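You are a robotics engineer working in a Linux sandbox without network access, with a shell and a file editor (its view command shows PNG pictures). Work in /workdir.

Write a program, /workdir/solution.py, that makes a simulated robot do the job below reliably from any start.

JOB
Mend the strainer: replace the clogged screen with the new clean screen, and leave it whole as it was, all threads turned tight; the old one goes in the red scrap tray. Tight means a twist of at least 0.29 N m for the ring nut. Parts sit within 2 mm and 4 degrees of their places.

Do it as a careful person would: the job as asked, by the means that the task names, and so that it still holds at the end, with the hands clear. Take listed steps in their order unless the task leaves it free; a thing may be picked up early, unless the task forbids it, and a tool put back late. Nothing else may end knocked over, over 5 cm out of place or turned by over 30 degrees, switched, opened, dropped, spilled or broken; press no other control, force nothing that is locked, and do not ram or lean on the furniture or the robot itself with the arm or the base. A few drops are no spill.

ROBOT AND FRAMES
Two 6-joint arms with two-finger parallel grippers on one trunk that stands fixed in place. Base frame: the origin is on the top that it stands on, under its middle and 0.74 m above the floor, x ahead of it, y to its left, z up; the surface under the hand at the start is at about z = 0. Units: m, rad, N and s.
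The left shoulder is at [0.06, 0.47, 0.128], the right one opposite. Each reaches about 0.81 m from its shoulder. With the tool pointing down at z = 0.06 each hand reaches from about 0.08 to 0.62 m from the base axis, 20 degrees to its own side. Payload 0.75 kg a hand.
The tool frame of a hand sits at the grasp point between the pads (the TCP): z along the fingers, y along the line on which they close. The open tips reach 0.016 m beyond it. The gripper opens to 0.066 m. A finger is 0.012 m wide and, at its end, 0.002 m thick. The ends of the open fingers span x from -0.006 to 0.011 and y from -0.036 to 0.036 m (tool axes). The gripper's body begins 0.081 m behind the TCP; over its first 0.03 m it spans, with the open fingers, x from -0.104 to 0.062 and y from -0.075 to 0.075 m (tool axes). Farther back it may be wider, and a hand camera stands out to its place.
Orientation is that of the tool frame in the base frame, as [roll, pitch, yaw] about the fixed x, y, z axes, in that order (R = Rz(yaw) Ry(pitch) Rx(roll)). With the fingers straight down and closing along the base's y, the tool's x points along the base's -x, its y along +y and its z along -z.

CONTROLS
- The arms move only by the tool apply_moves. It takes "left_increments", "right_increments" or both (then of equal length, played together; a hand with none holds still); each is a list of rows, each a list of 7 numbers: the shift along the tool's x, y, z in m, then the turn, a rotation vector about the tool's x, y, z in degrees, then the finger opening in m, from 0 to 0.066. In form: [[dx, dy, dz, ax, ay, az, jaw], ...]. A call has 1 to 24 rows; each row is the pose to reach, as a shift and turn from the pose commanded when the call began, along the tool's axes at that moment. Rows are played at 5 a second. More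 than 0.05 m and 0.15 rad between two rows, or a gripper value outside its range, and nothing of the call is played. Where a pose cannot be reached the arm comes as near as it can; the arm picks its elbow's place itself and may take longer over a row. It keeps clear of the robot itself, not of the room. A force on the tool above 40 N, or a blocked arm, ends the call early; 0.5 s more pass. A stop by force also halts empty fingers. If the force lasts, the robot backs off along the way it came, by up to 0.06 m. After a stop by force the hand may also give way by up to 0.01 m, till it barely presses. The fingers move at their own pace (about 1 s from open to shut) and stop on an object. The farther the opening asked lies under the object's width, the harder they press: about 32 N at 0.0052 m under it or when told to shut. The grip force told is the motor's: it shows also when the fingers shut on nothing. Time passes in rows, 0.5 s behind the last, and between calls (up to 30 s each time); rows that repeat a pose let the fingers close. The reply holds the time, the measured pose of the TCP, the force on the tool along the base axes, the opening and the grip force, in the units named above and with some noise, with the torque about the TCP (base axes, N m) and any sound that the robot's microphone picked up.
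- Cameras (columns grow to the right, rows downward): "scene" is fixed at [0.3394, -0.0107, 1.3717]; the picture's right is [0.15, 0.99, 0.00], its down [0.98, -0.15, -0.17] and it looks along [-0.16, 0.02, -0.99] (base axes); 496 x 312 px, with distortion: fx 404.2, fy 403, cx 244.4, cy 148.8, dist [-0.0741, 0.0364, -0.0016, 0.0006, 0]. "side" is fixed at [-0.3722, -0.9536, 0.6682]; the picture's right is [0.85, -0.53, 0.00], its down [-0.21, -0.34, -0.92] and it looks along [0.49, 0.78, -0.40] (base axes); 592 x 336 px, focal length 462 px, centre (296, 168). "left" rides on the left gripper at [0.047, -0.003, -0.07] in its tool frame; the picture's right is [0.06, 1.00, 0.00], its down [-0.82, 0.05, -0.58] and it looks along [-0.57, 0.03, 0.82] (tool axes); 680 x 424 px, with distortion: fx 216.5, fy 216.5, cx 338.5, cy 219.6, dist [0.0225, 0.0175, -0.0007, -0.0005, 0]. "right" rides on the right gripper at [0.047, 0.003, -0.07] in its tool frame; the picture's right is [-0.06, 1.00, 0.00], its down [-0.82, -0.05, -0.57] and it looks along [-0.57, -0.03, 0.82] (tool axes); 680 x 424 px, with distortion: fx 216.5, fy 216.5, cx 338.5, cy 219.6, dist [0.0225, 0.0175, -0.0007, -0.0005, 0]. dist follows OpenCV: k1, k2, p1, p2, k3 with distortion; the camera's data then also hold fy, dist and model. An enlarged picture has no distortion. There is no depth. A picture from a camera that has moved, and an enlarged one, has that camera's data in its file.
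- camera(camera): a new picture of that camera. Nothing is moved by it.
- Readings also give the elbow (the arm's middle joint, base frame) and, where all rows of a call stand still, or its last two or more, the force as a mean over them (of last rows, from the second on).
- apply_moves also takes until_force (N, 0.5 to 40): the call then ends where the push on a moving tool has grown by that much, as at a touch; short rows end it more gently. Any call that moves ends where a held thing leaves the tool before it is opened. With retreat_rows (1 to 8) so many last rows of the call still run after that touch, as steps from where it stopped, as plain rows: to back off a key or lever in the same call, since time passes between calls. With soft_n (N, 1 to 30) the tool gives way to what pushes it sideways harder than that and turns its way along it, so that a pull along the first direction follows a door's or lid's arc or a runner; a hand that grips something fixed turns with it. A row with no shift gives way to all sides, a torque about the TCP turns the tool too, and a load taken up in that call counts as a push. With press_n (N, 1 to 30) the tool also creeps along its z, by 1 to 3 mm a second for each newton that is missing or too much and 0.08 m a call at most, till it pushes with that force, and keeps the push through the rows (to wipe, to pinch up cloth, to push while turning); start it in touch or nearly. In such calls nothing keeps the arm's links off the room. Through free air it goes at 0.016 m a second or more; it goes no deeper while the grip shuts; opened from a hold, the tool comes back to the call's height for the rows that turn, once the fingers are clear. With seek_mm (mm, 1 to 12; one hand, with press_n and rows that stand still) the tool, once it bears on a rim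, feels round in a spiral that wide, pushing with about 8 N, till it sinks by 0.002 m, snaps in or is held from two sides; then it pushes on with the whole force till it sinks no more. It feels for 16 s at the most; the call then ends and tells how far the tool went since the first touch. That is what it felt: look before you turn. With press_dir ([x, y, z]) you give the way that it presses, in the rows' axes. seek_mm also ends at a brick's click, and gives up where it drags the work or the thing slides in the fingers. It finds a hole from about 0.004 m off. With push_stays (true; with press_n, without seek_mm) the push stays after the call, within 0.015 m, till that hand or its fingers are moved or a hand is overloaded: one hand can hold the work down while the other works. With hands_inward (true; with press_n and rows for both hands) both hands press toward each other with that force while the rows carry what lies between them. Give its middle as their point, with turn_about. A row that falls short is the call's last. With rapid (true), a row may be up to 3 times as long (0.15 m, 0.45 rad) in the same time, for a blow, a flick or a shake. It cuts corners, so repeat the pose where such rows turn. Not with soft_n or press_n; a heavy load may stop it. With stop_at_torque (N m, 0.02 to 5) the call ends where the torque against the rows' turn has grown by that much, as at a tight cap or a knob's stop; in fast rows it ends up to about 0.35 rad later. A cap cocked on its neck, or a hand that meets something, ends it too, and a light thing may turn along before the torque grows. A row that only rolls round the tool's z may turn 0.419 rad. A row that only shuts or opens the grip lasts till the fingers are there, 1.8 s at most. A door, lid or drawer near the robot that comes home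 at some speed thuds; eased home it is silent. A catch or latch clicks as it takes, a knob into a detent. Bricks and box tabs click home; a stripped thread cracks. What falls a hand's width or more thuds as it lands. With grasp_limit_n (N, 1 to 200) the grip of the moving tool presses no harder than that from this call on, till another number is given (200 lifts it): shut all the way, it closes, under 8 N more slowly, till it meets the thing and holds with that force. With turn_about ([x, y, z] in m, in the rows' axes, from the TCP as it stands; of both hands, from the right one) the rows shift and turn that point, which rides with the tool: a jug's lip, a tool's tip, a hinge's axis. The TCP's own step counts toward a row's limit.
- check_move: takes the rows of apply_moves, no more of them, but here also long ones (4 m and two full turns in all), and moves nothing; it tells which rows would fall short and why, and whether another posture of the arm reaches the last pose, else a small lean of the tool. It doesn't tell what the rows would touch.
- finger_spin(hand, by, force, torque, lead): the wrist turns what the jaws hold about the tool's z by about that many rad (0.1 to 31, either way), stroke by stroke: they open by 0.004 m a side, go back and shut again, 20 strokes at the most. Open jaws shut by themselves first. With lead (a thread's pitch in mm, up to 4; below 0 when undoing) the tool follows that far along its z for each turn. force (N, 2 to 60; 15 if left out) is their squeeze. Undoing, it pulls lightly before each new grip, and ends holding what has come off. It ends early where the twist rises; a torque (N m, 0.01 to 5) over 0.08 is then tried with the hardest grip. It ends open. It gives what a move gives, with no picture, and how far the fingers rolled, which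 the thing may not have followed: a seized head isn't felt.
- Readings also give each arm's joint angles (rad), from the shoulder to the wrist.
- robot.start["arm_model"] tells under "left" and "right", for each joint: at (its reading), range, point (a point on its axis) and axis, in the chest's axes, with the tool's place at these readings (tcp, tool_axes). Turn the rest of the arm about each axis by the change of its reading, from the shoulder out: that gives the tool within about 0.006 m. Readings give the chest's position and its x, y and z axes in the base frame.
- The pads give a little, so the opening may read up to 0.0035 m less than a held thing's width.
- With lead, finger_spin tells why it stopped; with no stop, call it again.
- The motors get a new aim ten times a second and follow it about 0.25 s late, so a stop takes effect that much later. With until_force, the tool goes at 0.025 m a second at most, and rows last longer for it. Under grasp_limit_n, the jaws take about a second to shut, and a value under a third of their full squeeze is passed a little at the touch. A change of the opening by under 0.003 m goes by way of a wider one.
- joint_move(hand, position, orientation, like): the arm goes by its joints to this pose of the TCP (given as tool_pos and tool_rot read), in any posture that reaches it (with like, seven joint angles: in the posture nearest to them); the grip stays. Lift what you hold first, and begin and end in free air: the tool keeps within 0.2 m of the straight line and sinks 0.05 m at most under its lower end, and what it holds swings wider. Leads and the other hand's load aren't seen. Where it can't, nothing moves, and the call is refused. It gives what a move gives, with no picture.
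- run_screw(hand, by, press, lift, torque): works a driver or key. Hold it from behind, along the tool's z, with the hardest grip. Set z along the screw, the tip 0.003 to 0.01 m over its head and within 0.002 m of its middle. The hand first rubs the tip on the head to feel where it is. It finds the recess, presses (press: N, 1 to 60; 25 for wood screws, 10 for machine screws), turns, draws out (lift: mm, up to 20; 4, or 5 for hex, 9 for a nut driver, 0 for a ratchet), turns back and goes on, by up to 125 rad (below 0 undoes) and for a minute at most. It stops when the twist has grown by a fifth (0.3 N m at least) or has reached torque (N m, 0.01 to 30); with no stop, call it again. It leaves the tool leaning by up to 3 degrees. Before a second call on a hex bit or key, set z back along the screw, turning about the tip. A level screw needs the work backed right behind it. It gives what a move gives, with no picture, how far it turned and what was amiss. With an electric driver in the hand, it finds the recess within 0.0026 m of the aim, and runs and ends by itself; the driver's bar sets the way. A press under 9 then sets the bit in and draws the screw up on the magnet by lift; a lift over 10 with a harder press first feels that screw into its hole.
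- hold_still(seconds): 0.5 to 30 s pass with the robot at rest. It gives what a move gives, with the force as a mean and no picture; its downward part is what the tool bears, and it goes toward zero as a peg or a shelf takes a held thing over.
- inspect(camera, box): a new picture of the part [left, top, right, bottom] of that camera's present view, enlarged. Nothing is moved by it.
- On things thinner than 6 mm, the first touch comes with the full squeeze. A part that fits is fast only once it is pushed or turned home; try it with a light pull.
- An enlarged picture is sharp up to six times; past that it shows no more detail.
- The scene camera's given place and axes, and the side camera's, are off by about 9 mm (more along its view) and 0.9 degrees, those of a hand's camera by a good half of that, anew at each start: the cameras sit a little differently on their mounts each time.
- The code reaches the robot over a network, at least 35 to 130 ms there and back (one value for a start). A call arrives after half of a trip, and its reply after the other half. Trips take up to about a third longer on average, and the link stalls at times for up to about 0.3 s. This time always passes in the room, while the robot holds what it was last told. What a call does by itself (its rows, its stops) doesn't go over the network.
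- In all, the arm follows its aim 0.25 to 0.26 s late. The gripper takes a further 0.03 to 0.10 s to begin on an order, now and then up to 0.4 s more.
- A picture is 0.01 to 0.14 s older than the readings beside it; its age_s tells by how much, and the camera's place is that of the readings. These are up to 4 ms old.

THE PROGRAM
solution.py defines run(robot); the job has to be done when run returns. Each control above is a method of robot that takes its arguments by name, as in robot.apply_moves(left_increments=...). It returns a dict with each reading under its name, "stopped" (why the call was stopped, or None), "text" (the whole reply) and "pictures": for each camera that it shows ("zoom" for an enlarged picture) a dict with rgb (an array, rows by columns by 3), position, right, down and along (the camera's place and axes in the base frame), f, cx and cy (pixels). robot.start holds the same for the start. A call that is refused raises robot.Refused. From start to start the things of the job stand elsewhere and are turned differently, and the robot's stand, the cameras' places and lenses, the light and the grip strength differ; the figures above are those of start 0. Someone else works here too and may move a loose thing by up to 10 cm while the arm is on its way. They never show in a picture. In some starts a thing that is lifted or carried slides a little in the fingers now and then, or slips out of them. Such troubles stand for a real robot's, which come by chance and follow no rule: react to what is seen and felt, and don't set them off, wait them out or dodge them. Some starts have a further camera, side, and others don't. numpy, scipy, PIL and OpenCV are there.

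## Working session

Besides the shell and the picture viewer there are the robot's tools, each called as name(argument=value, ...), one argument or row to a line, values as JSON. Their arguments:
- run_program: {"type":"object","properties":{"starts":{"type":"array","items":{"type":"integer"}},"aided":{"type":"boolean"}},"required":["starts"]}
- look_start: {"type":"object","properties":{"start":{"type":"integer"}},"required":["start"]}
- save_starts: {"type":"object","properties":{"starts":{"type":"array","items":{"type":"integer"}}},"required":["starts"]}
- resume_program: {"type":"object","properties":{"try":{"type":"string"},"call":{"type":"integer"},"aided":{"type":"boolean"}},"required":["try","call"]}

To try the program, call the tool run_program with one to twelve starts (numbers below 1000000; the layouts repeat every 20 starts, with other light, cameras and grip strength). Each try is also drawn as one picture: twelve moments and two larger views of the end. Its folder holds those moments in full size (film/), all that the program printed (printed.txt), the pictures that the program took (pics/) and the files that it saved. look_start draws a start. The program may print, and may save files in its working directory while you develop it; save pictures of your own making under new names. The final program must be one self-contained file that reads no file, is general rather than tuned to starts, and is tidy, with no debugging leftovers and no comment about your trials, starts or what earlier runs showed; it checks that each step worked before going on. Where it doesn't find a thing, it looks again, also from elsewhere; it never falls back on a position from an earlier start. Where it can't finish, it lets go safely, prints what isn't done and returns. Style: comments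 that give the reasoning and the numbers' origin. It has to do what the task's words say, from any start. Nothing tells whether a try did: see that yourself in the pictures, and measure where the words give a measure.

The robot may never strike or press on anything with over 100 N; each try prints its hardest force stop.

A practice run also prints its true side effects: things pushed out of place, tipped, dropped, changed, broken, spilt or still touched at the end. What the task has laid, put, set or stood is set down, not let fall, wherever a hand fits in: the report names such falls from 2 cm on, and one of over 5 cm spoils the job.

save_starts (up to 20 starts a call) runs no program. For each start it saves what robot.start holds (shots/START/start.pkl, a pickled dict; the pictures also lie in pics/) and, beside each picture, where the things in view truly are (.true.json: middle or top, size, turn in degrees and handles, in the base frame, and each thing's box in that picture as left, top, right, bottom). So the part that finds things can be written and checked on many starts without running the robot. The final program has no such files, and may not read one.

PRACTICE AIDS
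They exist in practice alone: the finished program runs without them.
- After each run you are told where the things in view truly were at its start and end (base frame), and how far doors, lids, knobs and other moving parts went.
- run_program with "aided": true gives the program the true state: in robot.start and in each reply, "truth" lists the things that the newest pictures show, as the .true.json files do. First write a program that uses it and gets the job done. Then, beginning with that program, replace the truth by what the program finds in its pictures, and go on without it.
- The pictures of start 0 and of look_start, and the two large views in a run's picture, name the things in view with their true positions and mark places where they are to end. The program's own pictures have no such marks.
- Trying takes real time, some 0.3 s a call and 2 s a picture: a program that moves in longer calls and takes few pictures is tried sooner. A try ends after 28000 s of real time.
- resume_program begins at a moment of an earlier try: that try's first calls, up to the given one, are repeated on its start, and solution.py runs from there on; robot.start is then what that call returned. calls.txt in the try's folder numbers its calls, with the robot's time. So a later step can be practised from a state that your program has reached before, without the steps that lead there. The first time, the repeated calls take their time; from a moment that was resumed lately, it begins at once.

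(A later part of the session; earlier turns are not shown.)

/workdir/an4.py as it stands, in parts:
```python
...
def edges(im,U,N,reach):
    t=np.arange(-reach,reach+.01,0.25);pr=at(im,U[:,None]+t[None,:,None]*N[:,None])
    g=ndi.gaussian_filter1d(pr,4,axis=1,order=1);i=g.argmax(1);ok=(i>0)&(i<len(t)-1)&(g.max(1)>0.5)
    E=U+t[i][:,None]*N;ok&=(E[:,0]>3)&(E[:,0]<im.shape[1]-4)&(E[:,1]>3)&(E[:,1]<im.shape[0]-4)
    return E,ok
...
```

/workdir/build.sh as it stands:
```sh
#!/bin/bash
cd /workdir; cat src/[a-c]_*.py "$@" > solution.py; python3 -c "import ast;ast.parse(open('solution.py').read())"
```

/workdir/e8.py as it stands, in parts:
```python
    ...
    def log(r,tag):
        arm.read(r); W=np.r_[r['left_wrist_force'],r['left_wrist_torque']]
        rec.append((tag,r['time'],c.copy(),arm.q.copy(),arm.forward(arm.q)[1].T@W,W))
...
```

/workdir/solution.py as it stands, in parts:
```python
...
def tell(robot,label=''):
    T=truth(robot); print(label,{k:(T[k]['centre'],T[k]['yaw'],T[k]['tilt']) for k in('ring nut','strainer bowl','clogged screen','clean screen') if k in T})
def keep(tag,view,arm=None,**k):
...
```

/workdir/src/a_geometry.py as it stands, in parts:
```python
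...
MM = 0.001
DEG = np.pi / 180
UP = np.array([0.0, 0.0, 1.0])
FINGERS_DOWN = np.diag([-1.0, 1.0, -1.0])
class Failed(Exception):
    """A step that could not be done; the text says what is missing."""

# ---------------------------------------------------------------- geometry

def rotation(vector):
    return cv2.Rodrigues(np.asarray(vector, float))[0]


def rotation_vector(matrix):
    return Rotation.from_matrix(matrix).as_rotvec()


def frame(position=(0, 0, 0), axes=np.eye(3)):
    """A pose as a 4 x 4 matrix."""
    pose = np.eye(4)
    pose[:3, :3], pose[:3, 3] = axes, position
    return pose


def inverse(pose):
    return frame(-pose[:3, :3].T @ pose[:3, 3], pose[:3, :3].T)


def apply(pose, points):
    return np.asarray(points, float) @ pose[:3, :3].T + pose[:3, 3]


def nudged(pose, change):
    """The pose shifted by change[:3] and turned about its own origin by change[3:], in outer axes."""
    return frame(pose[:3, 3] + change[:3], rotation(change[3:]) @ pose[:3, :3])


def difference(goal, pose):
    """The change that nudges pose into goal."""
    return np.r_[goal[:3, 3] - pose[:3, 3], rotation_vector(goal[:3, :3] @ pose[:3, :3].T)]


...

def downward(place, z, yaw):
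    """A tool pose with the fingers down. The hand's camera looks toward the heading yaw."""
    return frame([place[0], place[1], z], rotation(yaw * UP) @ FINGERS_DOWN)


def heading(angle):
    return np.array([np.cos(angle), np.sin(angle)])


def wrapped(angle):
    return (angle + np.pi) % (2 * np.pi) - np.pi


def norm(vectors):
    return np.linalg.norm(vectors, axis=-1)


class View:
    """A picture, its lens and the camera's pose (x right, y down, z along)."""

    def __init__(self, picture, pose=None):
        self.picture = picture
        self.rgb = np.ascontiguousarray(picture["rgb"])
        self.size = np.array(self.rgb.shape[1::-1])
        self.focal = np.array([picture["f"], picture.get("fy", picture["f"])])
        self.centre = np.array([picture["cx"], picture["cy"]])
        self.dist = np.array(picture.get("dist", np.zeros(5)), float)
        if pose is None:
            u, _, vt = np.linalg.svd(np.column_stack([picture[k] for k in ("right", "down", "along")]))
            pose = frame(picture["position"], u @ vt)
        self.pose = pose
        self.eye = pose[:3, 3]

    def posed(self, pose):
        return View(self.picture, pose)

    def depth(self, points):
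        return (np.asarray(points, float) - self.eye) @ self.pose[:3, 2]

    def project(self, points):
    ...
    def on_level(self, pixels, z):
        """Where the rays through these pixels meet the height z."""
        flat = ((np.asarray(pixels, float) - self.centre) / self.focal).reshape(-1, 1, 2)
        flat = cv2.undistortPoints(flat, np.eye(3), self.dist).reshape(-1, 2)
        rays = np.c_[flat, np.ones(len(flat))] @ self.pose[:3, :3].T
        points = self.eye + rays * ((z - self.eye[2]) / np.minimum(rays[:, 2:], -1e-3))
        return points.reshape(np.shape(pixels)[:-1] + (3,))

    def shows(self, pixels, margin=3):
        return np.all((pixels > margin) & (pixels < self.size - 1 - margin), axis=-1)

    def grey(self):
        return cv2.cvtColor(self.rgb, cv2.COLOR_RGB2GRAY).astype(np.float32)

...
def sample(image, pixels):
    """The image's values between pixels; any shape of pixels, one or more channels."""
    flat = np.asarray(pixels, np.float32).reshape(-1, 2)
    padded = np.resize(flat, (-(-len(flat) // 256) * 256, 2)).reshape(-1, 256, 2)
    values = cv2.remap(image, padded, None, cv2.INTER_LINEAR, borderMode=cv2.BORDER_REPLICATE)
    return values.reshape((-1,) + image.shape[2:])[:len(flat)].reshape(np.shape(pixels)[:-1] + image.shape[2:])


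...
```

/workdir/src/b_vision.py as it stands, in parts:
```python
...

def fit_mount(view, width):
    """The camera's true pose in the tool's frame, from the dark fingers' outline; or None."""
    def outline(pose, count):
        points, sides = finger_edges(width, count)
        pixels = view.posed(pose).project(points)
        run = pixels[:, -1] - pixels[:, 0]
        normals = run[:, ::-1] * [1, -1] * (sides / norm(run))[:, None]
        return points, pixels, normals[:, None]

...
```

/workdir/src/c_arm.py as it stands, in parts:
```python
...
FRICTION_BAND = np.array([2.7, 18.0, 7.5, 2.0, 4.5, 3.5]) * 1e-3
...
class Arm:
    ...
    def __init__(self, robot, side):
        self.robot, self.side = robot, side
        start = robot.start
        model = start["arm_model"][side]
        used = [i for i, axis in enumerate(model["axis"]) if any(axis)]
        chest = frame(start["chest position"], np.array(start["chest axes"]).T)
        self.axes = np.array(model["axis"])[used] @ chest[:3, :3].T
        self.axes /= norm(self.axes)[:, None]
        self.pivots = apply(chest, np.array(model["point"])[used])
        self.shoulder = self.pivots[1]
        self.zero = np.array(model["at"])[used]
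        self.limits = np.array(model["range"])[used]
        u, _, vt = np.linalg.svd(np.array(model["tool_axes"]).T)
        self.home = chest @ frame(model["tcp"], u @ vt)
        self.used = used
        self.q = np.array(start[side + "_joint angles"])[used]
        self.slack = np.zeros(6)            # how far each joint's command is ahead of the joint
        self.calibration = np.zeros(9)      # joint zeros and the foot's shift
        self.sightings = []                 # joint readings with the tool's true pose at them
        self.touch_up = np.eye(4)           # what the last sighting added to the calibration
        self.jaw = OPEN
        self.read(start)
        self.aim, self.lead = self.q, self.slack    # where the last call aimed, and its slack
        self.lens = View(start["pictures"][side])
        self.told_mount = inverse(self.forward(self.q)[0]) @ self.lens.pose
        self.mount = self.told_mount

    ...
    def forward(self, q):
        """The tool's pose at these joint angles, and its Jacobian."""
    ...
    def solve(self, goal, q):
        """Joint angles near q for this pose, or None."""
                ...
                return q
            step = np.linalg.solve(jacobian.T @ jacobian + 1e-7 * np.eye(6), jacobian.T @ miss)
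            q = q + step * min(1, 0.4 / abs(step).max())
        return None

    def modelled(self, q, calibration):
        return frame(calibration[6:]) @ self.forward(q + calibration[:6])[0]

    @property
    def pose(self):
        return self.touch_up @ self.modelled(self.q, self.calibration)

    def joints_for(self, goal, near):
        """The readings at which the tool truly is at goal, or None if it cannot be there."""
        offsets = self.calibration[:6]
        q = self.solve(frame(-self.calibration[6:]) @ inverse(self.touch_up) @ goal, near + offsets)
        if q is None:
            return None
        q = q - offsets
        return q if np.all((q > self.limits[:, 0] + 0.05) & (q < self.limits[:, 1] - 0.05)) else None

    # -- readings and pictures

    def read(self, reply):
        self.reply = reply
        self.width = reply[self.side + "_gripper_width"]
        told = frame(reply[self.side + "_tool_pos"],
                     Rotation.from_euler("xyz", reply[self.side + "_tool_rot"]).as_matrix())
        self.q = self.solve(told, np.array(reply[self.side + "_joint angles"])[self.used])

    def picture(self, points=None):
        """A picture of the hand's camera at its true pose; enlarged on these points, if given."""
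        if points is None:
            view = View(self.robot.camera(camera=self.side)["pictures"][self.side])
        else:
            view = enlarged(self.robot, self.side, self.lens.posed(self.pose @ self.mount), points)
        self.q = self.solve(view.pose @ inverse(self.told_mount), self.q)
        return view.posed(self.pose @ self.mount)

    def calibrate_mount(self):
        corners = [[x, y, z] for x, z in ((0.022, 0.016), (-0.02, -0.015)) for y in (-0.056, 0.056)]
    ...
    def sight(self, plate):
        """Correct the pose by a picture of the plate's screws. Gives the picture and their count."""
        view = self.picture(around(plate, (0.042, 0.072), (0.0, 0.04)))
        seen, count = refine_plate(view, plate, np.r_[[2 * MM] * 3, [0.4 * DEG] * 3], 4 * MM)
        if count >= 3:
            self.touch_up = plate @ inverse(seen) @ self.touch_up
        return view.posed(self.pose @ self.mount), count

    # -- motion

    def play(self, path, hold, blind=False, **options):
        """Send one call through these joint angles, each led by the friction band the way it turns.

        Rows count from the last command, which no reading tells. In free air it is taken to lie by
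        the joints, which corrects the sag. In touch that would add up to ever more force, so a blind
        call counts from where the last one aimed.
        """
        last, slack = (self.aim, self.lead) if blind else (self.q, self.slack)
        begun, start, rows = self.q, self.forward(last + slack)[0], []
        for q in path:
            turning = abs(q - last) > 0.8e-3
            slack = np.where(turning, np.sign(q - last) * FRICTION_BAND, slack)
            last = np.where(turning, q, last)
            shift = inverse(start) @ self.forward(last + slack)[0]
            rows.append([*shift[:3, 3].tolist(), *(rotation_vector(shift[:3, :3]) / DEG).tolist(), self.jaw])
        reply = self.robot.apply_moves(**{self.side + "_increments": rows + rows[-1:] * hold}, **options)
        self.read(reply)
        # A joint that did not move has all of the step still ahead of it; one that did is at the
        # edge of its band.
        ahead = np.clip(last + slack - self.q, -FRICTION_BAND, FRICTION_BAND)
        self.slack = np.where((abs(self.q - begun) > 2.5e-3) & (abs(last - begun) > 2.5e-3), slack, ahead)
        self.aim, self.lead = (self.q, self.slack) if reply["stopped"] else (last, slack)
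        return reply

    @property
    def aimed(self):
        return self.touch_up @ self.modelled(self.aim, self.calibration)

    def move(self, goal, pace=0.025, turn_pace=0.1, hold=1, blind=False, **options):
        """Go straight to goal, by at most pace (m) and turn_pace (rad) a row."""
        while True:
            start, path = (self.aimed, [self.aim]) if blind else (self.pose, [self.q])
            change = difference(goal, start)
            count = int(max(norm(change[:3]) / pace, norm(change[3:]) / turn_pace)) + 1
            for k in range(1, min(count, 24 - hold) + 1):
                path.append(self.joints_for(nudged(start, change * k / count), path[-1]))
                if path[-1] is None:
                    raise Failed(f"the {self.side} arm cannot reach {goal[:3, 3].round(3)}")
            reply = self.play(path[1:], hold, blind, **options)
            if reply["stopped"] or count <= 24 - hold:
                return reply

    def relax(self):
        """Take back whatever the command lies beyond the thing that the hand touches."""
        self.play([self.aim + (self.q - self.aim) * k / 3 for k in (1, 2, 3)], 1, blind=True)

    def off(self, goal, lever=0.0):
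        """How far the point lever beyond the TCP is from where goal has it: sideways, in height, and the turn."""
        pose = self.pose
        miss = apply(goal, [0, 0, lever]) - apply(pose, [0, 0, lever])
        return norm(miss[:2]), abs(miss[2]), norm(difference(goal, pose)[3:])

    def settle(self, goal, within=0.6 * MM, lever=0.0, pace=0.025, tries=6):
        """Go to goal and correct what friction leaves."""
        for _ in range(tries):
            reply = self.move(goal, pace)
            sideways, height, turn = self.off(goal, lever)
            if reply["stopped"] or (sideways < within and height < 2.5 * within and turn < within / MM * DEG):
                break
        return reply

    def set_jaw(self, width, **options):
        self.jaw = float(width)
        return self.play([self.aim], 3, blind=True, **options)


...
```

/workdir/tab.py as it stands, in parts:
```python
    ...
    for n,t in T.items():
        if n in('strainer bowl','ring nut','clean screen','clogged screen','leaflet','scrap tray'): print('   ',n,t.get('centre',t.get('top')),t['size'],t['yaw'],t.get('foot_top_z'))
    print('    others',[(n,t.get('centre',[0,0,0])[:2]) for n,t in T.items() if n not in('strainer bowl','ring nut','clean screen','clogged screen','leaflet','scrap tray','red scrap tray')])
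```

```bash
cd /workdir
python3 - <<'E'
import pickle,cv2,numpy as np
exec(open('src/a_geometry.py').read())
np.set_printoptions(precision=2,suppress=True,linewidth=200)
def tint(view):
    x,y=np.meshgrid(np.arange(-0.1,0.22,0.005),np.arange(-0.33,0.33,0.005))
    px=view.project(np.stack([x,y,0*x],-1)); px=px[view.shows(px)]
    return np.median(sample(view.rgb,px),0)
def logc(view,white): return np.log((cv2.GaussianBlur(view.rgb.astype(np.float32),(0,0),1)+6)/(white+6)).astype(np.float32)
ims=[]
for s in range(20):
    st=pickle.load(open(f'shots/{s}/start.pkl','rb'))
    v=View(st['pictures']['scene']); w=tint(v); c=logc(v,w)
    lum=c.mean(2); r=c[...,0]-c[...,1]; b=c[...,2]-c[...,1]
    g=np.hypot(cv2.Sobel(lum,-1,1,0),cv2.Sobel(lum,-1,0,1))/8
    m=(g<0.025)&(abs(r)<0.08)&(abs(b)<0.1)&(lum>-0.6)&(lum<0.4)
    m=cv2.erode(m.astype(np.uint8),np.ones((3,3)))
    n,lab=cv2.connectedComponents(m,connectivity=4)
    x,y=np.meshgrid(np.arange(-0.1,0.22,0.005),np.arange(-0.33,0.33,0.005))
    px=v.project(np.stack([x,y,0*x],-1)); px=px[v.shows(px)].round().astype(int)
    cnt=np.bincount(lab[px[:,1],px[:,0]],minlength=n); cnt[0]=0
    bench=(cnt>0.2*cnt.max())[lab]
    o=(v.rgb*(110/w)).clip(0,255).astype(np.uint8)
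    o[bench]=o[bench]*[0.6,1,0.6]
    o[(b-r>0.45)]=[0,0,255]; o[(b<-0.5)&(r<-0.35*b)]=[255,255,0]; o[(r>0.6)&(b>-0.4*r)]=[255,0,255]
    print(s,w,np.median(g[bench]).round(4),end=' | ')
    ims.append(cv2.resize(o,None,fx=0.8,fy=0.8,interpolation=cv2.INTER_AREA))
cv2.imwrite('v/m.png',np.vstack([np.hstack(ims[i*4:i*4+4]) for i in range(5)])[...,::-1])
E
```

```text
0 [107. 107. 104.] 0.0034 | 1 [148. 137. 120.] 0.0024 | 2 [152. 155. 149.] 0.0026 | 3 [113. 114. 106.] 0.0028 | 4 [129. 130. 125.] 0.0027 | 5 [166. 161. 147.] 0.0026 | 6 [176. 176. 166.] 0.0026 | 7 [109. 120. 121.] 0.0029 | 8 [127. 122. 109.] 0.0028 | 9 [146. 144. 136.] 0.0028 | 10 [136. 145. 142.] 0.0027 | 11 [144. 136. 123.] 0.0025 | 12 [136. 121. 107.] 0.0028 | 13 [147. 142. 143.] 0.0027 | 14 [135. 137. 128.] 0.0028 | 15 [116. 122. 123.] 0.0025 | 16 [120. 125. 118.] 0.0026 | 17 [144. 151. 157.] 0.0026 | 18 [131. 125. 115.] 0.0029 | 19 [123. 132. 127.] 0.0027 | 
```

View /workdir/v/m.png

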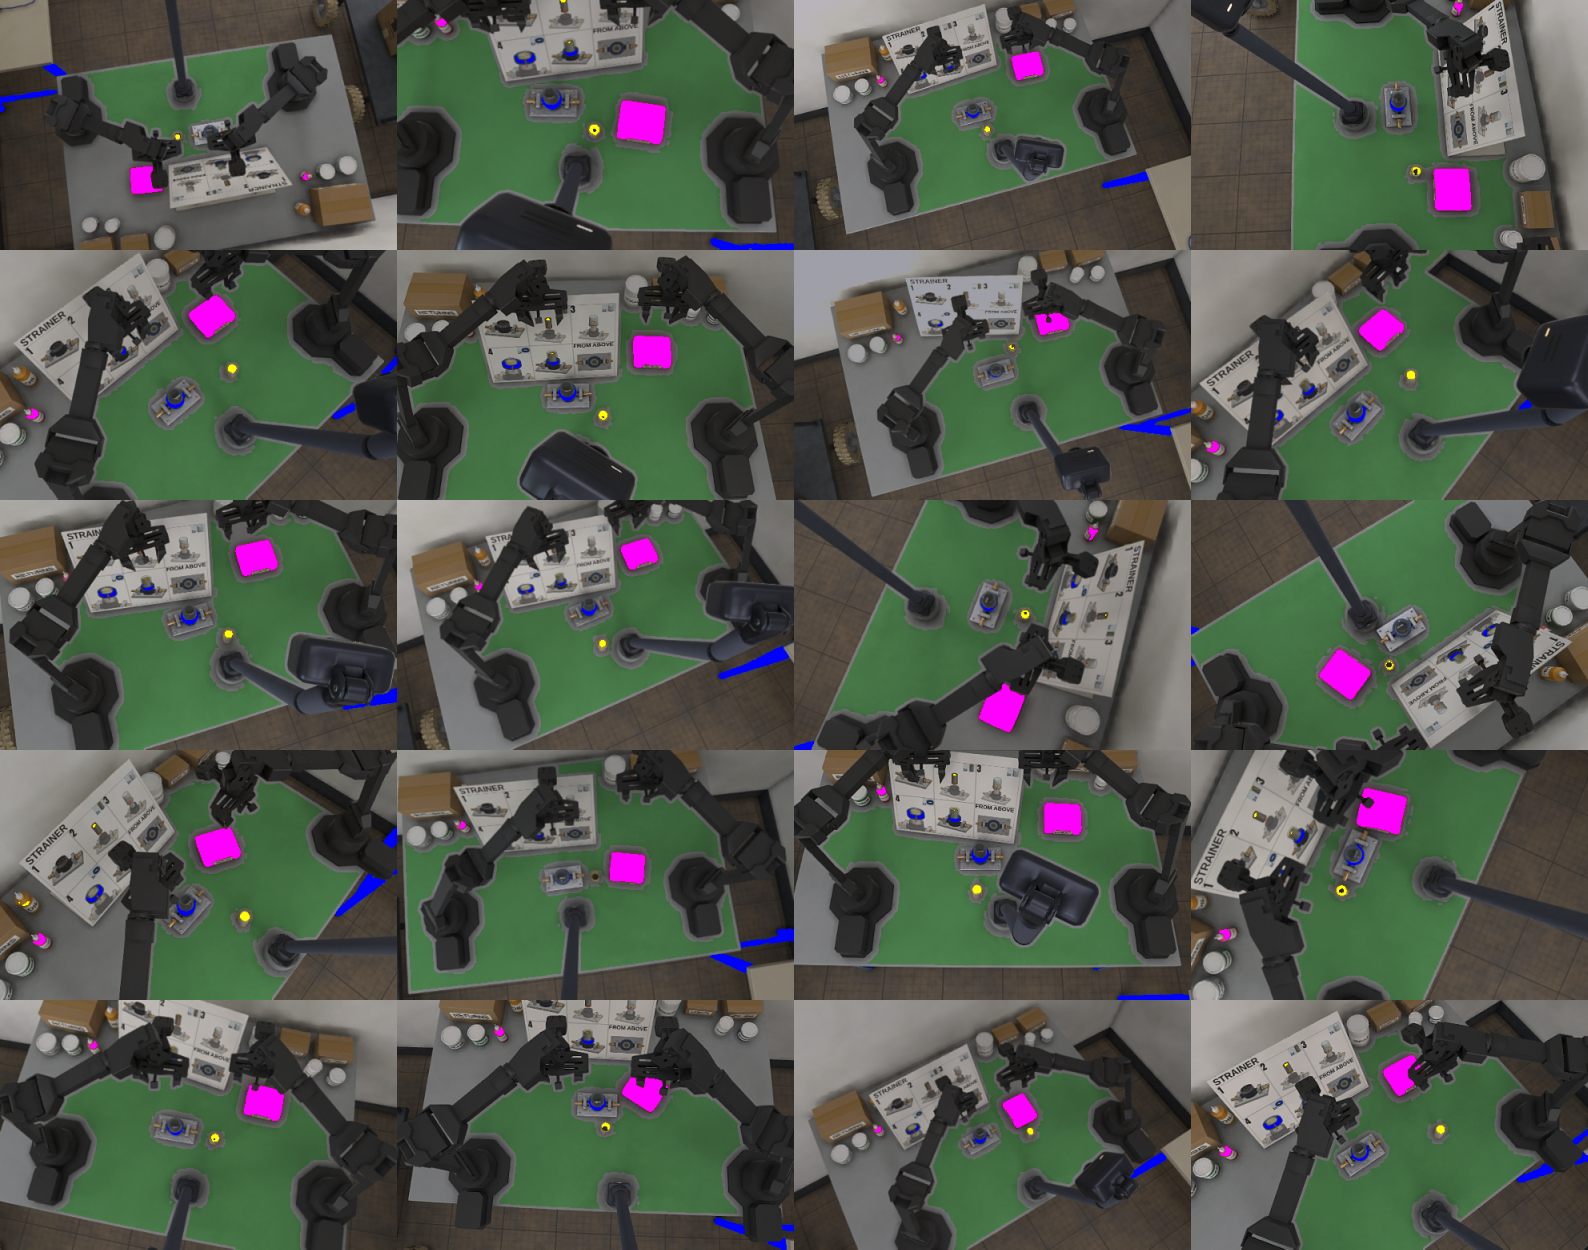

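```bash
cd /workdir && python3 - <<'E'
s=open('src/a_geometry.py').read()
s=s.replace('''def downward(place, z, yaw):
    """A tool pose with the fingers down. The hand's camera looks toward the heading yaw."""
    return frame([place[0], place[1], z], rotation(yaw * UP) @ FINGERS_DOWN)
''','''def downward(place, z, yaw, pitch=0.0):
    """A tool pose with the fingers down. The camera looks toward the heading yaw; pitch tips the fingers that way."""
    return frame([place[0], place[1], z], rotation(yaw * UP) @ rotation([0, -pitch, 0]) @ FINGERS_DOWN)


def upright(place, z, yaw=0.0):
    return frame([place[0], place[1], z], rotation(yaw * UP))


def lean(pose):
    """The angle between the pose's z axis and the vertical, whichever end is up."""
    return np.arccos(min(1.0, abs(pose[2, 2])))


def apart(pose, other):
    return norm(pose[:2, 3] - other[:2, 3])


def around(pose, half, heights):
    """The corners of a box about this pose."""
    return apply(pose, [[x, y, z] for x in (-half[0], half[0]) for y in (-half[1], half[1]) for z in heights])
''')
s=s.replace('''    def __init__(self, picture, pose=None):
        self.picture = picture
''','''    def __init__(self, picture, pose=None, bench_colour=None, fingers=()):
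        self.picture, self.bench_colour = picture, bench_colour
        self.fingers = fingers              # outlines of what the hand's own fingers cover, in pixels
''')
s=s.replace("        return View(self.picture, pose)\n","        return View(self.picture, pose, self.bench_colour, self.fingers)\n")
s=s.replace('''    def grey(self):''','''    def hides(self, pixels):
        covered = [any(cv2.pointPolygonTest(finger, (float(x), float(y)), True) > -3 for finger in self.fingers)
                   for x, y in pixels]
        return np.array(covered) | ~self.shows(pixels)

    @cached_property
    def tints(self):
        """Lightness, redness and blueness as logarithms, all zero for the bench: free of the colour cast."""
        logs = np.log(cv2.GaussianBlur(self.rgb / self.bench_colour, (0, 0), 1) + 0.05).astype(np.float32)
        return logs.mean(2), logs[..., 0] - logs[..., 1], logs[..., 2] - logs[..., 1]

    def grey(self):''')
s="from functools import cached_property\n\n"+s
open('src/a_geometry.py','w').write(s)
E
cat > src/b_parts.py <<'E'


# ---------------------------------------------------------------- the bench and the loose things

DIRECTIONS = heading(np.arange(48) * 7.5 * DEG)


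def near_bench(view):
    """The pixels of the stretch of bench just in front of the robot, which is mostly bare."""
    x, y = np.meshgrid(np.arange(-0.1, 0.22, 0.005), np.arange(-0.33, 0.33, 0.005))
    pixels = view.project(np.stack([x, y, 0 * x], -1))
    return pixels[view.shows(pixels)].round().astype(int)


def bench_colour(view):
    columns, rows = near_bench(view).T
    return np.median(view.rgb[rows, columns], axis=0) + 1.0


def bare_bench(view):
    """A mask of the bench: the smooth, colourless area that runs on from the robot's foot."""
    light, red, blue = view.tints
    slope = np.hypot(cv2.Sobel(light, -1, 1, 0), cv2.Sobel(light, -1, 0, 1)) / 8
    plain = (slope < 0.02) & (abs(red) < 0.08) & (abs(blue) < 0.1) & (light > -0.55) & (light < 0.4)
    count, labels = cv2.connectedComponents(cv2.erode(plain.astype(np.uint8), np.ones((3, 3))), connectivity=4)
    columns, rows = near_bench(view).T
    votes = np.bincount(labels[rows, columns], minlength=count)
    votes[0] = 0
    return (votes > max(100, 0.2 * votes.max()))[labels].astype(np.float32)


# How strongly each pixel has a thing's colour; 1 is about halfway from grey to the full colour.
def yellow(view):
    _, red, blue = view.tints
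    return -blue / 0.65 * (abs(red) < -0.27 * blue)


def brown(view):
    _, red, blue = view.tints
    return (red - blue) / 0.3 * (red > 0.1 * blue) * (red < -1.1 * blue)


def royal_blue(view):
    _, red, blue = view.tints
    return (blue - red) / 0.5 * (blue > -0.5 * red)


def scarlet(view):
    _, red, blue = view.tints
    return red / 0.6 * (blue > -0.4 * red)


def cylinder(radius, length):
    ring = radius * heading(np.arange(60) * 6 * DEG).T
    return np.vstack([np.c_[ring, np.full(60, z)] for z in (-length / 2, length / 2)])


class Thing:
    """A loose thing, known by its colour and by the points that span its outline about its middle."""

    def __init__(self, name, colour, points, width=None, grip=0.0, sink=0.0):
        self.name, self.colour, self.points = name, colour, points
        self.radius, self.half = norm(points[:, :2]).max(), points[:, 2].max()
        self.width = width          # what the jaws read on it
        self.grip = grip            # how far above the middle it is gripped
        self.sink = sink            # how far the coloured part sinks on the gripped part when lifted

    def rests(self, place):
        """The ways it can rest on the bench at place, as first guesses for a fit."""
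        turns = np.arange(0, 180, 45) * DEG
        if self.width is None:
            return [upright(place, self.half, yaw) for yaw in turns]
        poses = [upright(place, self.half)]
        if self.half > self.radius:
            poses += [upright(place, self.radius, yaw) @ frame(axes=rotation([0, np.pi / 2, 0])) for yaw in turns]
        return poses


# Sizes as measured on the parts. The clear bowl is hard to see, so it goes by the blue nut that
# hangs on its flange: the two are carried together as the cover, gripped 15 mm under the bowl's top.
CLEAN = Thing("clean screen", yellow, cylinder(16 * MM, 56 * MM), width=31 * MM, grip=6 * MM)
CLOGGED = Thing("clogged screen", brown, cylinder(16 * MM, 56 * MM), width=31 * MM, grip=6 * MM)
COVER = Thing("bowl with its nut", royal_blue, cylinder(29.5 * MM, 18 * MM), width=43 * MM, grip=39 * MM,
              sink=5 * MM)
TRAY = Thing("scrap tray", scarlet, around(frame(), (65 * MM, 55 * MM), (-17.5 * MM, 17.5 * MM)))

# How far a pose may be off in a fit (m and rad) for a thing that rests somewhere on the bench.
RESTING = np.r_[0.05, 0.05, 1.5 * MM, 0.7 * DEG, 0.7 * DEG, 1.0]


def patches(view, thing, least, gap):
    """The outer points of each patch of the thing's colour, largest first; gap pixels are bridged."""
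    mask = cv2.morphologyEx((thing.colour(view) > least).astype(np.uint8), cv2.MORPH_OPEN, np.ones((2, 2)))
    count, labels = cv2.connectedComponents(cv2.dilate(mask, np.ones((gap, gap))))
    labels *= mask
    areas = np.bincount(labels.ravel(), minlength=count)
    return [cv2.convexHull(np.argwhere(labels == k)[:, ::-1].astype(np.float32))[:, 0]
            for k in 1 + np.argsort(-areas[1:])[:20] if areas[k] >= 6]


def candidates(view, thing):
    """Places in a whole picture where the thing may be, best first.

    The leaflet shows the same parts in print, so a patch counts by how much bench lies around it.
    """
    bench, found = bare_bench(view), []
    for hull in patches(view, thing, 0.55, 5):
        middle, reach = cv2.minEnclosingCircle(hull)
        place = view.on_level(middle, 0.035)
        size = reach * view.depth(place) / view.focal[0] / np.hypot(thing.radius, thing.half)
        pixels = view.project(place * [1, 1, 0] + np.c_[DIRECTIONS.T, np.zeros(48)] * (thing.radius + 0.05))
        share = (sample(bench, pixels) * view.shows(pixels)).mean()
        if 0.25 < size < 1.8 and share > 0.08 and norm(place[:2] - [0.15, 0]) < 0.55:
            found.append((share * min(size, 0.7), place[:2]))
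    return [place for _, place in sorted(found, key=lambda entry: -entry[0])]


def fit_outline(view, hull, points, pose, spread):
    """The pose at which the points span this convex outline, and how badly they do (0 to 1).

    The outline is compared by how far it extends in each of 48 directions, which needs no
    matching of points. Directions that end behind a finger or outside the picture are left out.
    """
    seen, scale = (hull @ DIRECTIONS).max(0) + 0.5, view.depth(pose[:3, 3]) / view.focal[0]
    fine, change = max(0.5 * MM, 1.2 * scale), np.zeros(6)
    for tolerance in (8 * fine, 2.5 * fine, fine):
        pixels = view.project(apply(nudged(pose, change), points))
        usable = ~view.hides(pixels[(pixels @ DIRECTIONS).argmax(0)])

        def misses(x):
            extents = (view.project(apply(nudged(pose, x), points)) @ DIRECTIONS).max(0)
            return (extents - seen)[usable] * scale / tolerance
        change = least_squares(lambda x: np.r_[np.arctan(misses(x)) * tolerance / fine, x / spread], change,
                               x_scale=spread, max_nfev=25).x
    if usable.sum() < 14 or abs(change / spread).max() > 5:
        return pose, 1.0
    return nudged(pose, change), np.minimum(misses(change) ** 2 / 4, 1).mean() + 0.01 * norm(change / spread)


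def track(view, thing, points, pose, spread, reach):
    """Refit a thing that is known to within reach (m). Gives its pose and the badness of the fit."""
    scale = view.depth(pose[:3, 3]) / view.focal[0]
    for margin in (reach, 2.5 * MM):
        outline = cv2.convexHull(np.clip(view.project(apply(pose, points)), -5000, 5000).astype(np.int32))
        near = cv2.fillConvexPoly(np.zeros(view.rgb.shape[:2], np.uint8), outline, 1)
        cv2.polylines(near, [outline], True, 1, max(1, int(2 * margin / scale)))
        mask = cv2.morphologyEx((thing.colour(view) > 1).astype(np.uint8) * near, cv2.MORPH_OPEN, np.ones((3, 3)))
        count, labels, stats, _ = cv2.connectedComponentsWithStats(mask)
        areas = np.r_[0, stats[1:, cv2.CC_STAT_AREA]]
        if areas.max() * scale ** 2 < (8 * MM) ** 2:
            return pose, 1.0
        hull = cv2.convexHull(np.argwhere((areas > 0.04 * areas.max())[labels])[:, ::-1].astype(np.float32))[:, 0]
        pose, badness = fit_outline(view, hull, points, pose, spread)
    return pose, badness


def recognise(view, thing):
    """The pose of the thing if this picture shows it resting on the bench, else None."""
    fits = []
    for hull in patches(view, thing, 1.0, 7)[:3]:
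        middle, reach = cv2.minEnclosingCircle(hull)
        place = view.on_level(middle, thing.half)
        if 0.6 < reach * view.depth(place) / view.focal[0] / thing.radius < 3.2:
            fits += [fit_outline(view, hull, thing.points, pose, RESTING) for pose in thing.rests(place)]
    if not fits:
        return None
    pose, badness = track(view, thing, thing.points, min(fits, key=lambda fit: fit[1])[0], RESTING, 5 * MM)
    return pose if badness < 0.45 else None
E
git init -q . 2>/dev/null; mv src/b_vision.py src/b_a_plate.py; mv src/b_parts.py src/b_b_parts.py
python3 - <<'E'
s=open('/workdir/src/b_a_plate.py').read()
s=s.replace('''def fit_mount(view, width):''','''def finger_outlines(view, width):
    """What each finger covers in a picture posed in the tool's frame: the wedge between its edges."""
    wedge = np.array([[8.6, 0, 16], [-1.4, 0, 16], [-22, 5.5, -41], [17.7, 23.5, -31], [5, 60, -40]]) * MM
    return [cv2.convexHull(view.project((wedge + [0, width / 2, 0]) * [1, side, 1]).astype(np.float32))
            for side in (-1, 1)]


def fit_mount(view, width):''')
open('/workdir/src/b_a_plate.py','w').write(s)
s=open('/workdir/src/c_arm.py').read()
a=s.index('    # -- motion')
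s=s[:a]+'''    # -- motion

    def play(self, path, blind=False, band=FRICTION_BAND, **options):
        """Go through these joint angles. Gives why the robot stopped early, or None.

        Each joint's command leads by the friction band the way it turns, and ends in the band's
        middle, where the joint does not creep. Rows count from the last command, which no reading
        tells. In free air it is taken to lie at the joints, which corrects any sag. In touch that
        would add up to ever more force, so a blind move counts from where the last one aimed.
        """
        aim, lead = self.aim if blind else self.q, np.zeros(6)
        commands = [self.forward(aim)[0]]
        for q in path:
            turning = abs(q - aim) > 0.8e-3
            aim, lead = np.where(turning, q, aim), np.where(turning, np.sign(q - aim) * band, lead)
            last = commands[-1]
            step = difference(self.forward(aim + lead)[0], last)
            count = int(max(norm(step[:3]) / 0.045, norm(step[3:]) / 0.14)) + 1     # a row's limits
            commands += [nudged(last, step * (k + 1) / count) for k in range(count)]
        commands += [commands[-1], self.forward(aim)[0]]
        for first in range(0, len(commands) - 1, 24):
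            shifts = [inverse(commands[first]) @ pose for pose in commands[first + 1:first + 25]]
            rows = [[*shift[:3, 3].tolist(), *(rotation_vector(shift[:3, :3]) / DEG).tolist(), self.jaw]
                    for shift in shifts]
            self.read(self.robot.apply_moves(**{self.side + "_increments": rows}, **options))
            if self.reply["stopped"]:
                self.aim = self.q
                return self.reply["stopped"]
        self.aim = aim
        return None

    @property
    def aimed(self):
        return self.pose_at(self.aim)

    def line(self, q, goal, pace=0.025, turn_pace=0.1):
        """Joint angles from q straight to goal, by at most pace (m) and turn_pace (rad) a row."""
        start, path = self.pose_at(q), [q]
        change = difference(goal, start)
        count = int(max(norm(change[:3]) / pace, norm(change[3:]) / turn_pace)) + 1
        for k in range(1, count + 1):
            path.append(self.joints_for(nudged(start, change * k / count), path[-1]))
            if path[-1] is None:
                raise Failed(f"the {self.side} arm cannot reach {goal[:3, 3].round(3)}")
        return path[1:]

    def sweep(self, q, end):
        """Joint angles evenly from q to end: unlike a line, this never winds the wrist past its stop."""
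        count = int(max(norm(self.pose_at(end)[:3, 3] - self.pose_at(q)[:3, 3]) / 0.025,
                        abs(end - q).max() / 0.11)) + 1
        return [q + (end - q) * (k + 1) / count for k in range(count)]

    def go(self, path, **options):
        stop = self.play(path, **options)
        if stop:
            raise Mishap(f"the {self.side} arm was stopped: {stop}")

    def move(self, goal, pace=0.025, blind=False):
        self.go(self.line(self.aim if blind else self.q, goal, pace), blind=blind)

    def settle(self, goal, within=0.7 * MM, lever=0.0, pace=0.012):
        """Go to goal and correct what friction leaves, judged at the point lever beyond the TCP."""
        for _ in range(4):
            miss = apply(goal, [0, 0, lever]) - apply(self.pose, [0, 0, lever])
            turn = norm(difference(goal, self.pose)[3:])
            if norm(miss[:2]) < within and abs(miss[2]) < 2 * within and turn < within / MM * 1.5 * DEG:
                return
            self.move(goal, pace)

    def relax(self):
        """Take back whatever the command lies beyond the thing that the hand touches."""
        self.play([self.q], blind=True, band=0.0)

    def set_jaw(self, width, **options):
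        self.jaw = float(width)
        self.play([self.aim] * 2, blind=True, **options)


def enlarged(robot, camera, view, points):
    """A new picture of the part of this camera's view that holds the points."""
    pixels = view.project(points)
    low = np.clip(pixels.min(0), 0, view.size - 30)
    high = np.clip(pixels.max(0), low + 30, view.size)
    return robot.inspect(camera=camera, box=[int(v) for v in (*low, *high)])["pictures"]["zoom"]
'''
s=s.replace("        self.slack = np.zeros(6)            # how far each joint's command is ahead of the joint\n","")
s=s.replace("        self.aim, self.lead = self.q, self.slack    # where the last call aimed, and its slack\n","        self.aim = self.q                   # the joint angles that the last move aimed at\n        self.bench_colour = None\n        self.load, self.held = None, None   # the thing in the fingers, and its pose in the tool's frame\n")
s=s.replace('''    @property
    def pose(self):
        return self.touch_up @ self.modelled(self.q, self.calibration)
''','''    def pose_at(self, q):
        return self.touch_up @ self.modelled(q, self.calibration)

    @property
    def pose(self):
        return self.pose_at(self.q)
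''')
s=s.replace('''    # -- readings and pictures
''','''    def posture(self, goal):
        """Joint angles for goal with the elbow up and bent, as at the start; None if out of reach."""
        wrist = apply(goal, [0, 0, -self.hand_length]) - self.shoulder
        if norm(wrist) > 0.588 or norm(wrist[:2]) < 0.15:       # the stretched arm spans 0.606 m
            return None
        q, ahead = self.zero.copy(), self.home[:3, 3] - self.shoulder
        q[0] += self.axes[0, 2] * wrapped(np.arctan2(wrist[1], wrist[0]) - np.arctan2(ahead[1], ahead[0]))
        turn = self.forward(q)[0][:3, :3].T @ goal[:3, :3]
        roll = np.sign(self.axes[5] @ self.home[:3, 2]) * np.arctan2(-turn[0, 1], turn[1, 1])
        q[5] = wrapped(q[5] + roll)
        q = self.joints_for(goal, q)
        return q if q is not None and q[4] > 0.25 and abs(q[5]) < 2.8 else None

    # -- readings and pictures
''')
s=s.replace("        self.used = used\n","        self.hand_length = norm(self.home[:3, 3] - self.pivots[4])\n        self.used = used\n")
s=s.replace('''        if points is None:
            view = View(self.robot.camera(camera=self.side)["pictures"][self.side])
        else:
            view = enlarged(self.robot, self.side, self.lens.posed(self.pose @ self.mount), points)
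        self.q = self.solve(view.pose @ inverse(self.told_mount), self.q)
        return view.posed(self.pose @ self.mount)
''','''        if points is None:
            picture = self.robot.camera(camera=self.side)["pictures"][self.side]
        else:
            picture = enlarged(self.robot, self.side, self.lens.posed(self.pose @ self.mount), points)
        self.q = self.solve(View(picture).pose @ inverse(self.told_mount), self.q)
        fingers = finger_outlines(View(picture, self.mount), self.width)
        return View(picture, self.pose @ self.mount, self.bench_colour, fingers)
''')
open('/workdir/src/c_arm.py','w').write(s)
s=open('/workdir/src/a_geometry.py').read()
s=s.replace('''

# ---------------------------------------------------------------- geometry''','''

class Mishap(Failed):
    """A slip, a bump or a miss, after which the step is worth another go."""


# ---------------------------------------------------------------- geometry''')
open('/workdir/src/a_geometry.py','w').write(s)
E
rm -rf .git; ./build.sh
cat > t2.py <<'E'
import pickle,time
exec(open('solution.py').read())
np.set_printoptions(precision=1,suppress=True,linewidth=200)
L=pickle.load(open('runs/009_start2/log.pkl','rb'))
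white=np.median(L[14]['picture']['rgb'][:100].reshape(-1,3),0)+1.0
ims=[]
def draw(v,thing,pose,points=None):
    im=v.rgb.copy(); m=thing.colour(v)>1; im[m]=im[m]*0.6+np.array([0,100,0])
    for f in v.fingers: cv2.polylines(im,[f.astype(np.int32)],True,(0,255,255),1)
    if pose is not None:
        for p in v.project(apply(pose,thing.points if points is None else points)): cv2.circle(im,tuple(int(a) for a in p.round()),1,(255,0,0),-1)
    ims.append(cv2.resize(im,(544,339),interpolation=cv2.INTER_AREA))
def V(i):
    e=L[i]; mount=inverse(e['tool'])@e['pose']
    return View(e['picture'],e['pose'],white,finger_outlines(View(e['picture'],mount),e['width'])),e
for i,th in((7,CLEAN),(13,CLEAN),(18,CLEAN),(15,COVER),(16,COVER)):
    v,e=V(i); t=time.time(); p=recognise(v,th); print(i,None if p is None else (p[:3,3]*1000,lean(p)/DEG),time.time()-t); draw(v,th,p)
for i in(18,19):
    v,e=V(i); p,b=track(v,CLOGGED,CLOGGED.points,upright([.1991,.0764],.066),np.r_[[3*MM]*3,[5*DEG]*3],6*MM); print(i,p[:3,3]*1000,lean(p)/DEG,b); draw(v,CLOGGED,p)
for i,th,z in((13,COVER,.039),(14,COVER,.039),(11,COVER,.039),(20,CLOGGED,.019),(23,CLOGGED,.019)):
    v,e=V(i); v=v.posed(inverse(e['tool'])@v.pose); held=frame([0,0,z],FINGERS_DOWN); pts=apply(held,th.points)
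    p,b=track(v,th,pts,np.eye(4),np.r_[3*MM,1*MM,3*MM,1*DEG,6*DEG,1*DEG],10*MM); print(i,(p@held)[:3,3]*1000,rotation_vector(p[:3,:3])/DEG,round(b,2)); draw(v,th,p,pts)
while len(ims)%3: ims.append(0*ims[0])
cv2.imwrite('v/m.png',np.vstack([np.hstack(ims[i:i+3]) for i in range(0,len(ims),3)])[...,::-1])
E
python3 t2.py
```

```text
7 (array([100.9,  39.6,  22.7]), np.float64(1.012429885680184)) 1.2880077362060547
13 (array([103.4,  40.7,  24.3]), np.float64(0.6035221009557424)) 1.172698974609375
18 (array([101.6,  39.7,  23. ]), np.float64(0.9075921971341306)) 1.160614252090454
15 (array([657.6,  25.3,   8.9]), np.float64(0.3805635754005428)) 0.9339690208435059
16 (array([181.1, 210.3,   4. ]), np.float64(0.5825904754098606)) 0.45824623107910156
18 [199.4  76.4  62.3] 2.105107181095128 0.04029767550548502
19 [199.9  75.8  61.4] 2.3136238607745603 0.05007440780771161
13 [-0.4 -1.  45.8] [ 0.2 -3.1  0. ] 0.39
14 [-0.6 -1.1 44.2] [ 0.6 -4.6 -0. ] 0.37
11 [-0.6 -1.  44.8] [ 0.7 -4.4 -0.1] 0.38
20 [-0.3 -0.2 21.7] [ 0.1 -0.9  0. ] 0.03
23 [ 7.3  1.9 15.3] [-0.8 15.9  0. ] 0.58
```

View /workdir/v/m.png

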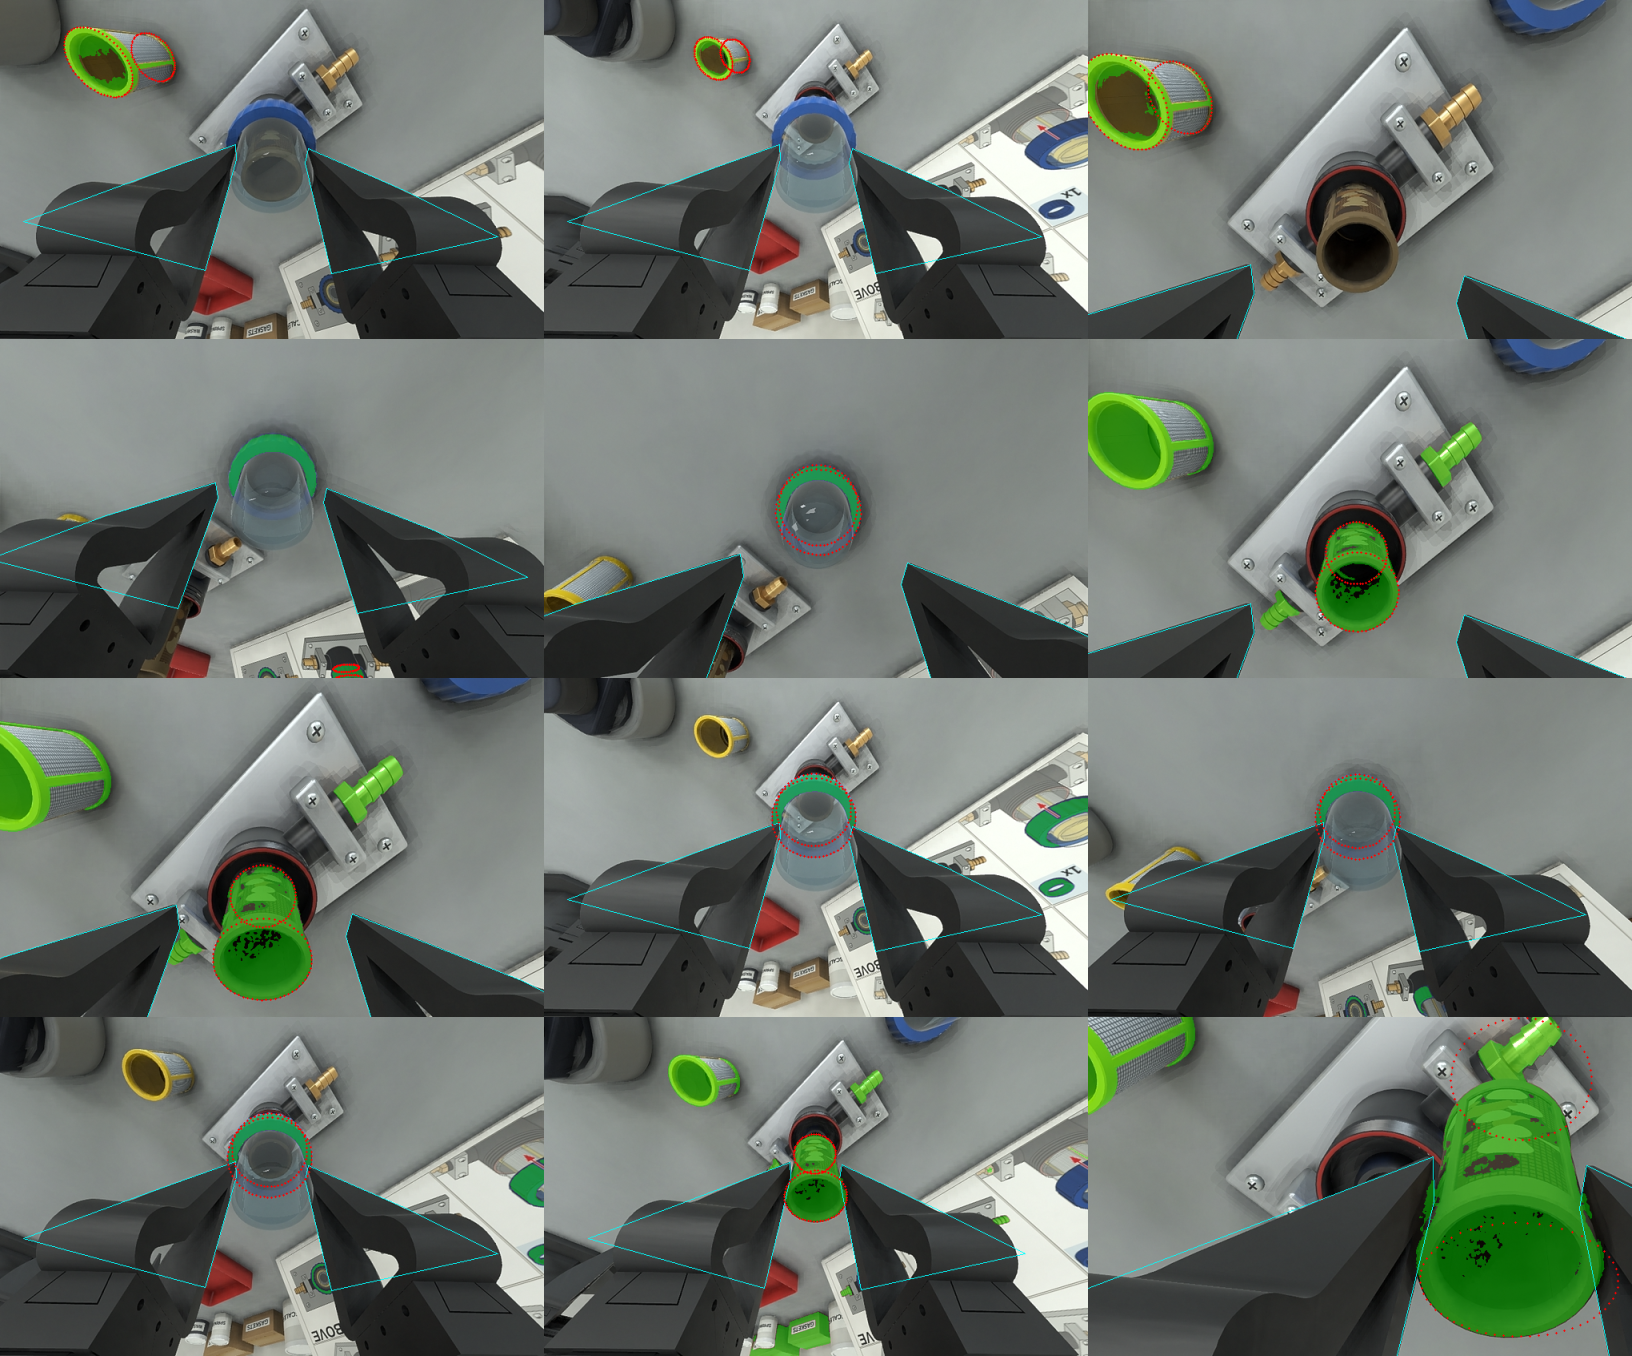

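```bash
cd /workdir && cat > t3.py <<'E'
exec(open('t2.py').read().split("for i,th in((7")[0])
out=[]
for i in (13,14,15,16,11,6):
    v,e=V(i); l,r,b=v.tints
    c=v.project(apply(e['tool'],[0,0,.03 if i!=16 else .09])).astype(int); y0=max(0,c[1]-90); x0=c[0]-100
    f=lambda a:cv2.resize(a[y0:y0+200,x0:x0+200],None,fx=1.3,fy=1.3)
    cm=lambda a:cv2.applyColorMap(np.clip(a*255,0,255).astype(np.uint8),cv2.COLORMAP_JET)[...,::-1]
    out.append(np.vstack([f(v.rgb),f(cm(b/0.5)),f(cm(-r/0.5))]))
cv2.imwrite('v/m.png',np.hstack(out)[...,::-1])
v,e=V(23); l,r,b=v.tints
for n,(x,y) in dict(brass=(530,45),brass2=(570,15),rim=(520,235),rimb=(520,85),blotch=(520,150),mesh=(560,170),inner=(520,290),dark=(500,185),finger=(410,290),yel=(10,95)).items(): print(n,v.rgb[y,x],np.round([l[y,x],r[y,x],b[y,x]],2).tolist())
E
python3 t3.py
```

```text
brass [214 175 110] [0.15000000596046448, 0.25, -0.4300000071525574]
brass2 [201 164 101] [0.09000000357627869, 0.23999999463558197, -0.46000000834465027]
rim [20 17 11] [-1.7100000381469727, 0.18000000715255737, -0.30000001192092896]
rimb [116 103  74] [-0.3400000035762787, 0.17000000178813934, -0.28999999165534973]
blotch [141 129  90] [-0.11999999731779099, 0.12999999523162842, -0.3199999928474426]
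mesh [90 71 47] [-0.6100000143051147, 0.25, -0.33000001311302185]
inner [10  7  3] [-2.309999942779541, 0.23999999463558197, -0.30000001192092896]
dark [67 57 48] [-0.8100000023841858, 0.18000000715255737, -0.15000000596046448]
finger [17 15 11] [-1.909999966621399, 0.12999999523162842, -0.1899999976158142]
yel [221 191  44] [-0.029999999329447746, 0.1899999976158142, -1.2400000095367432]
```

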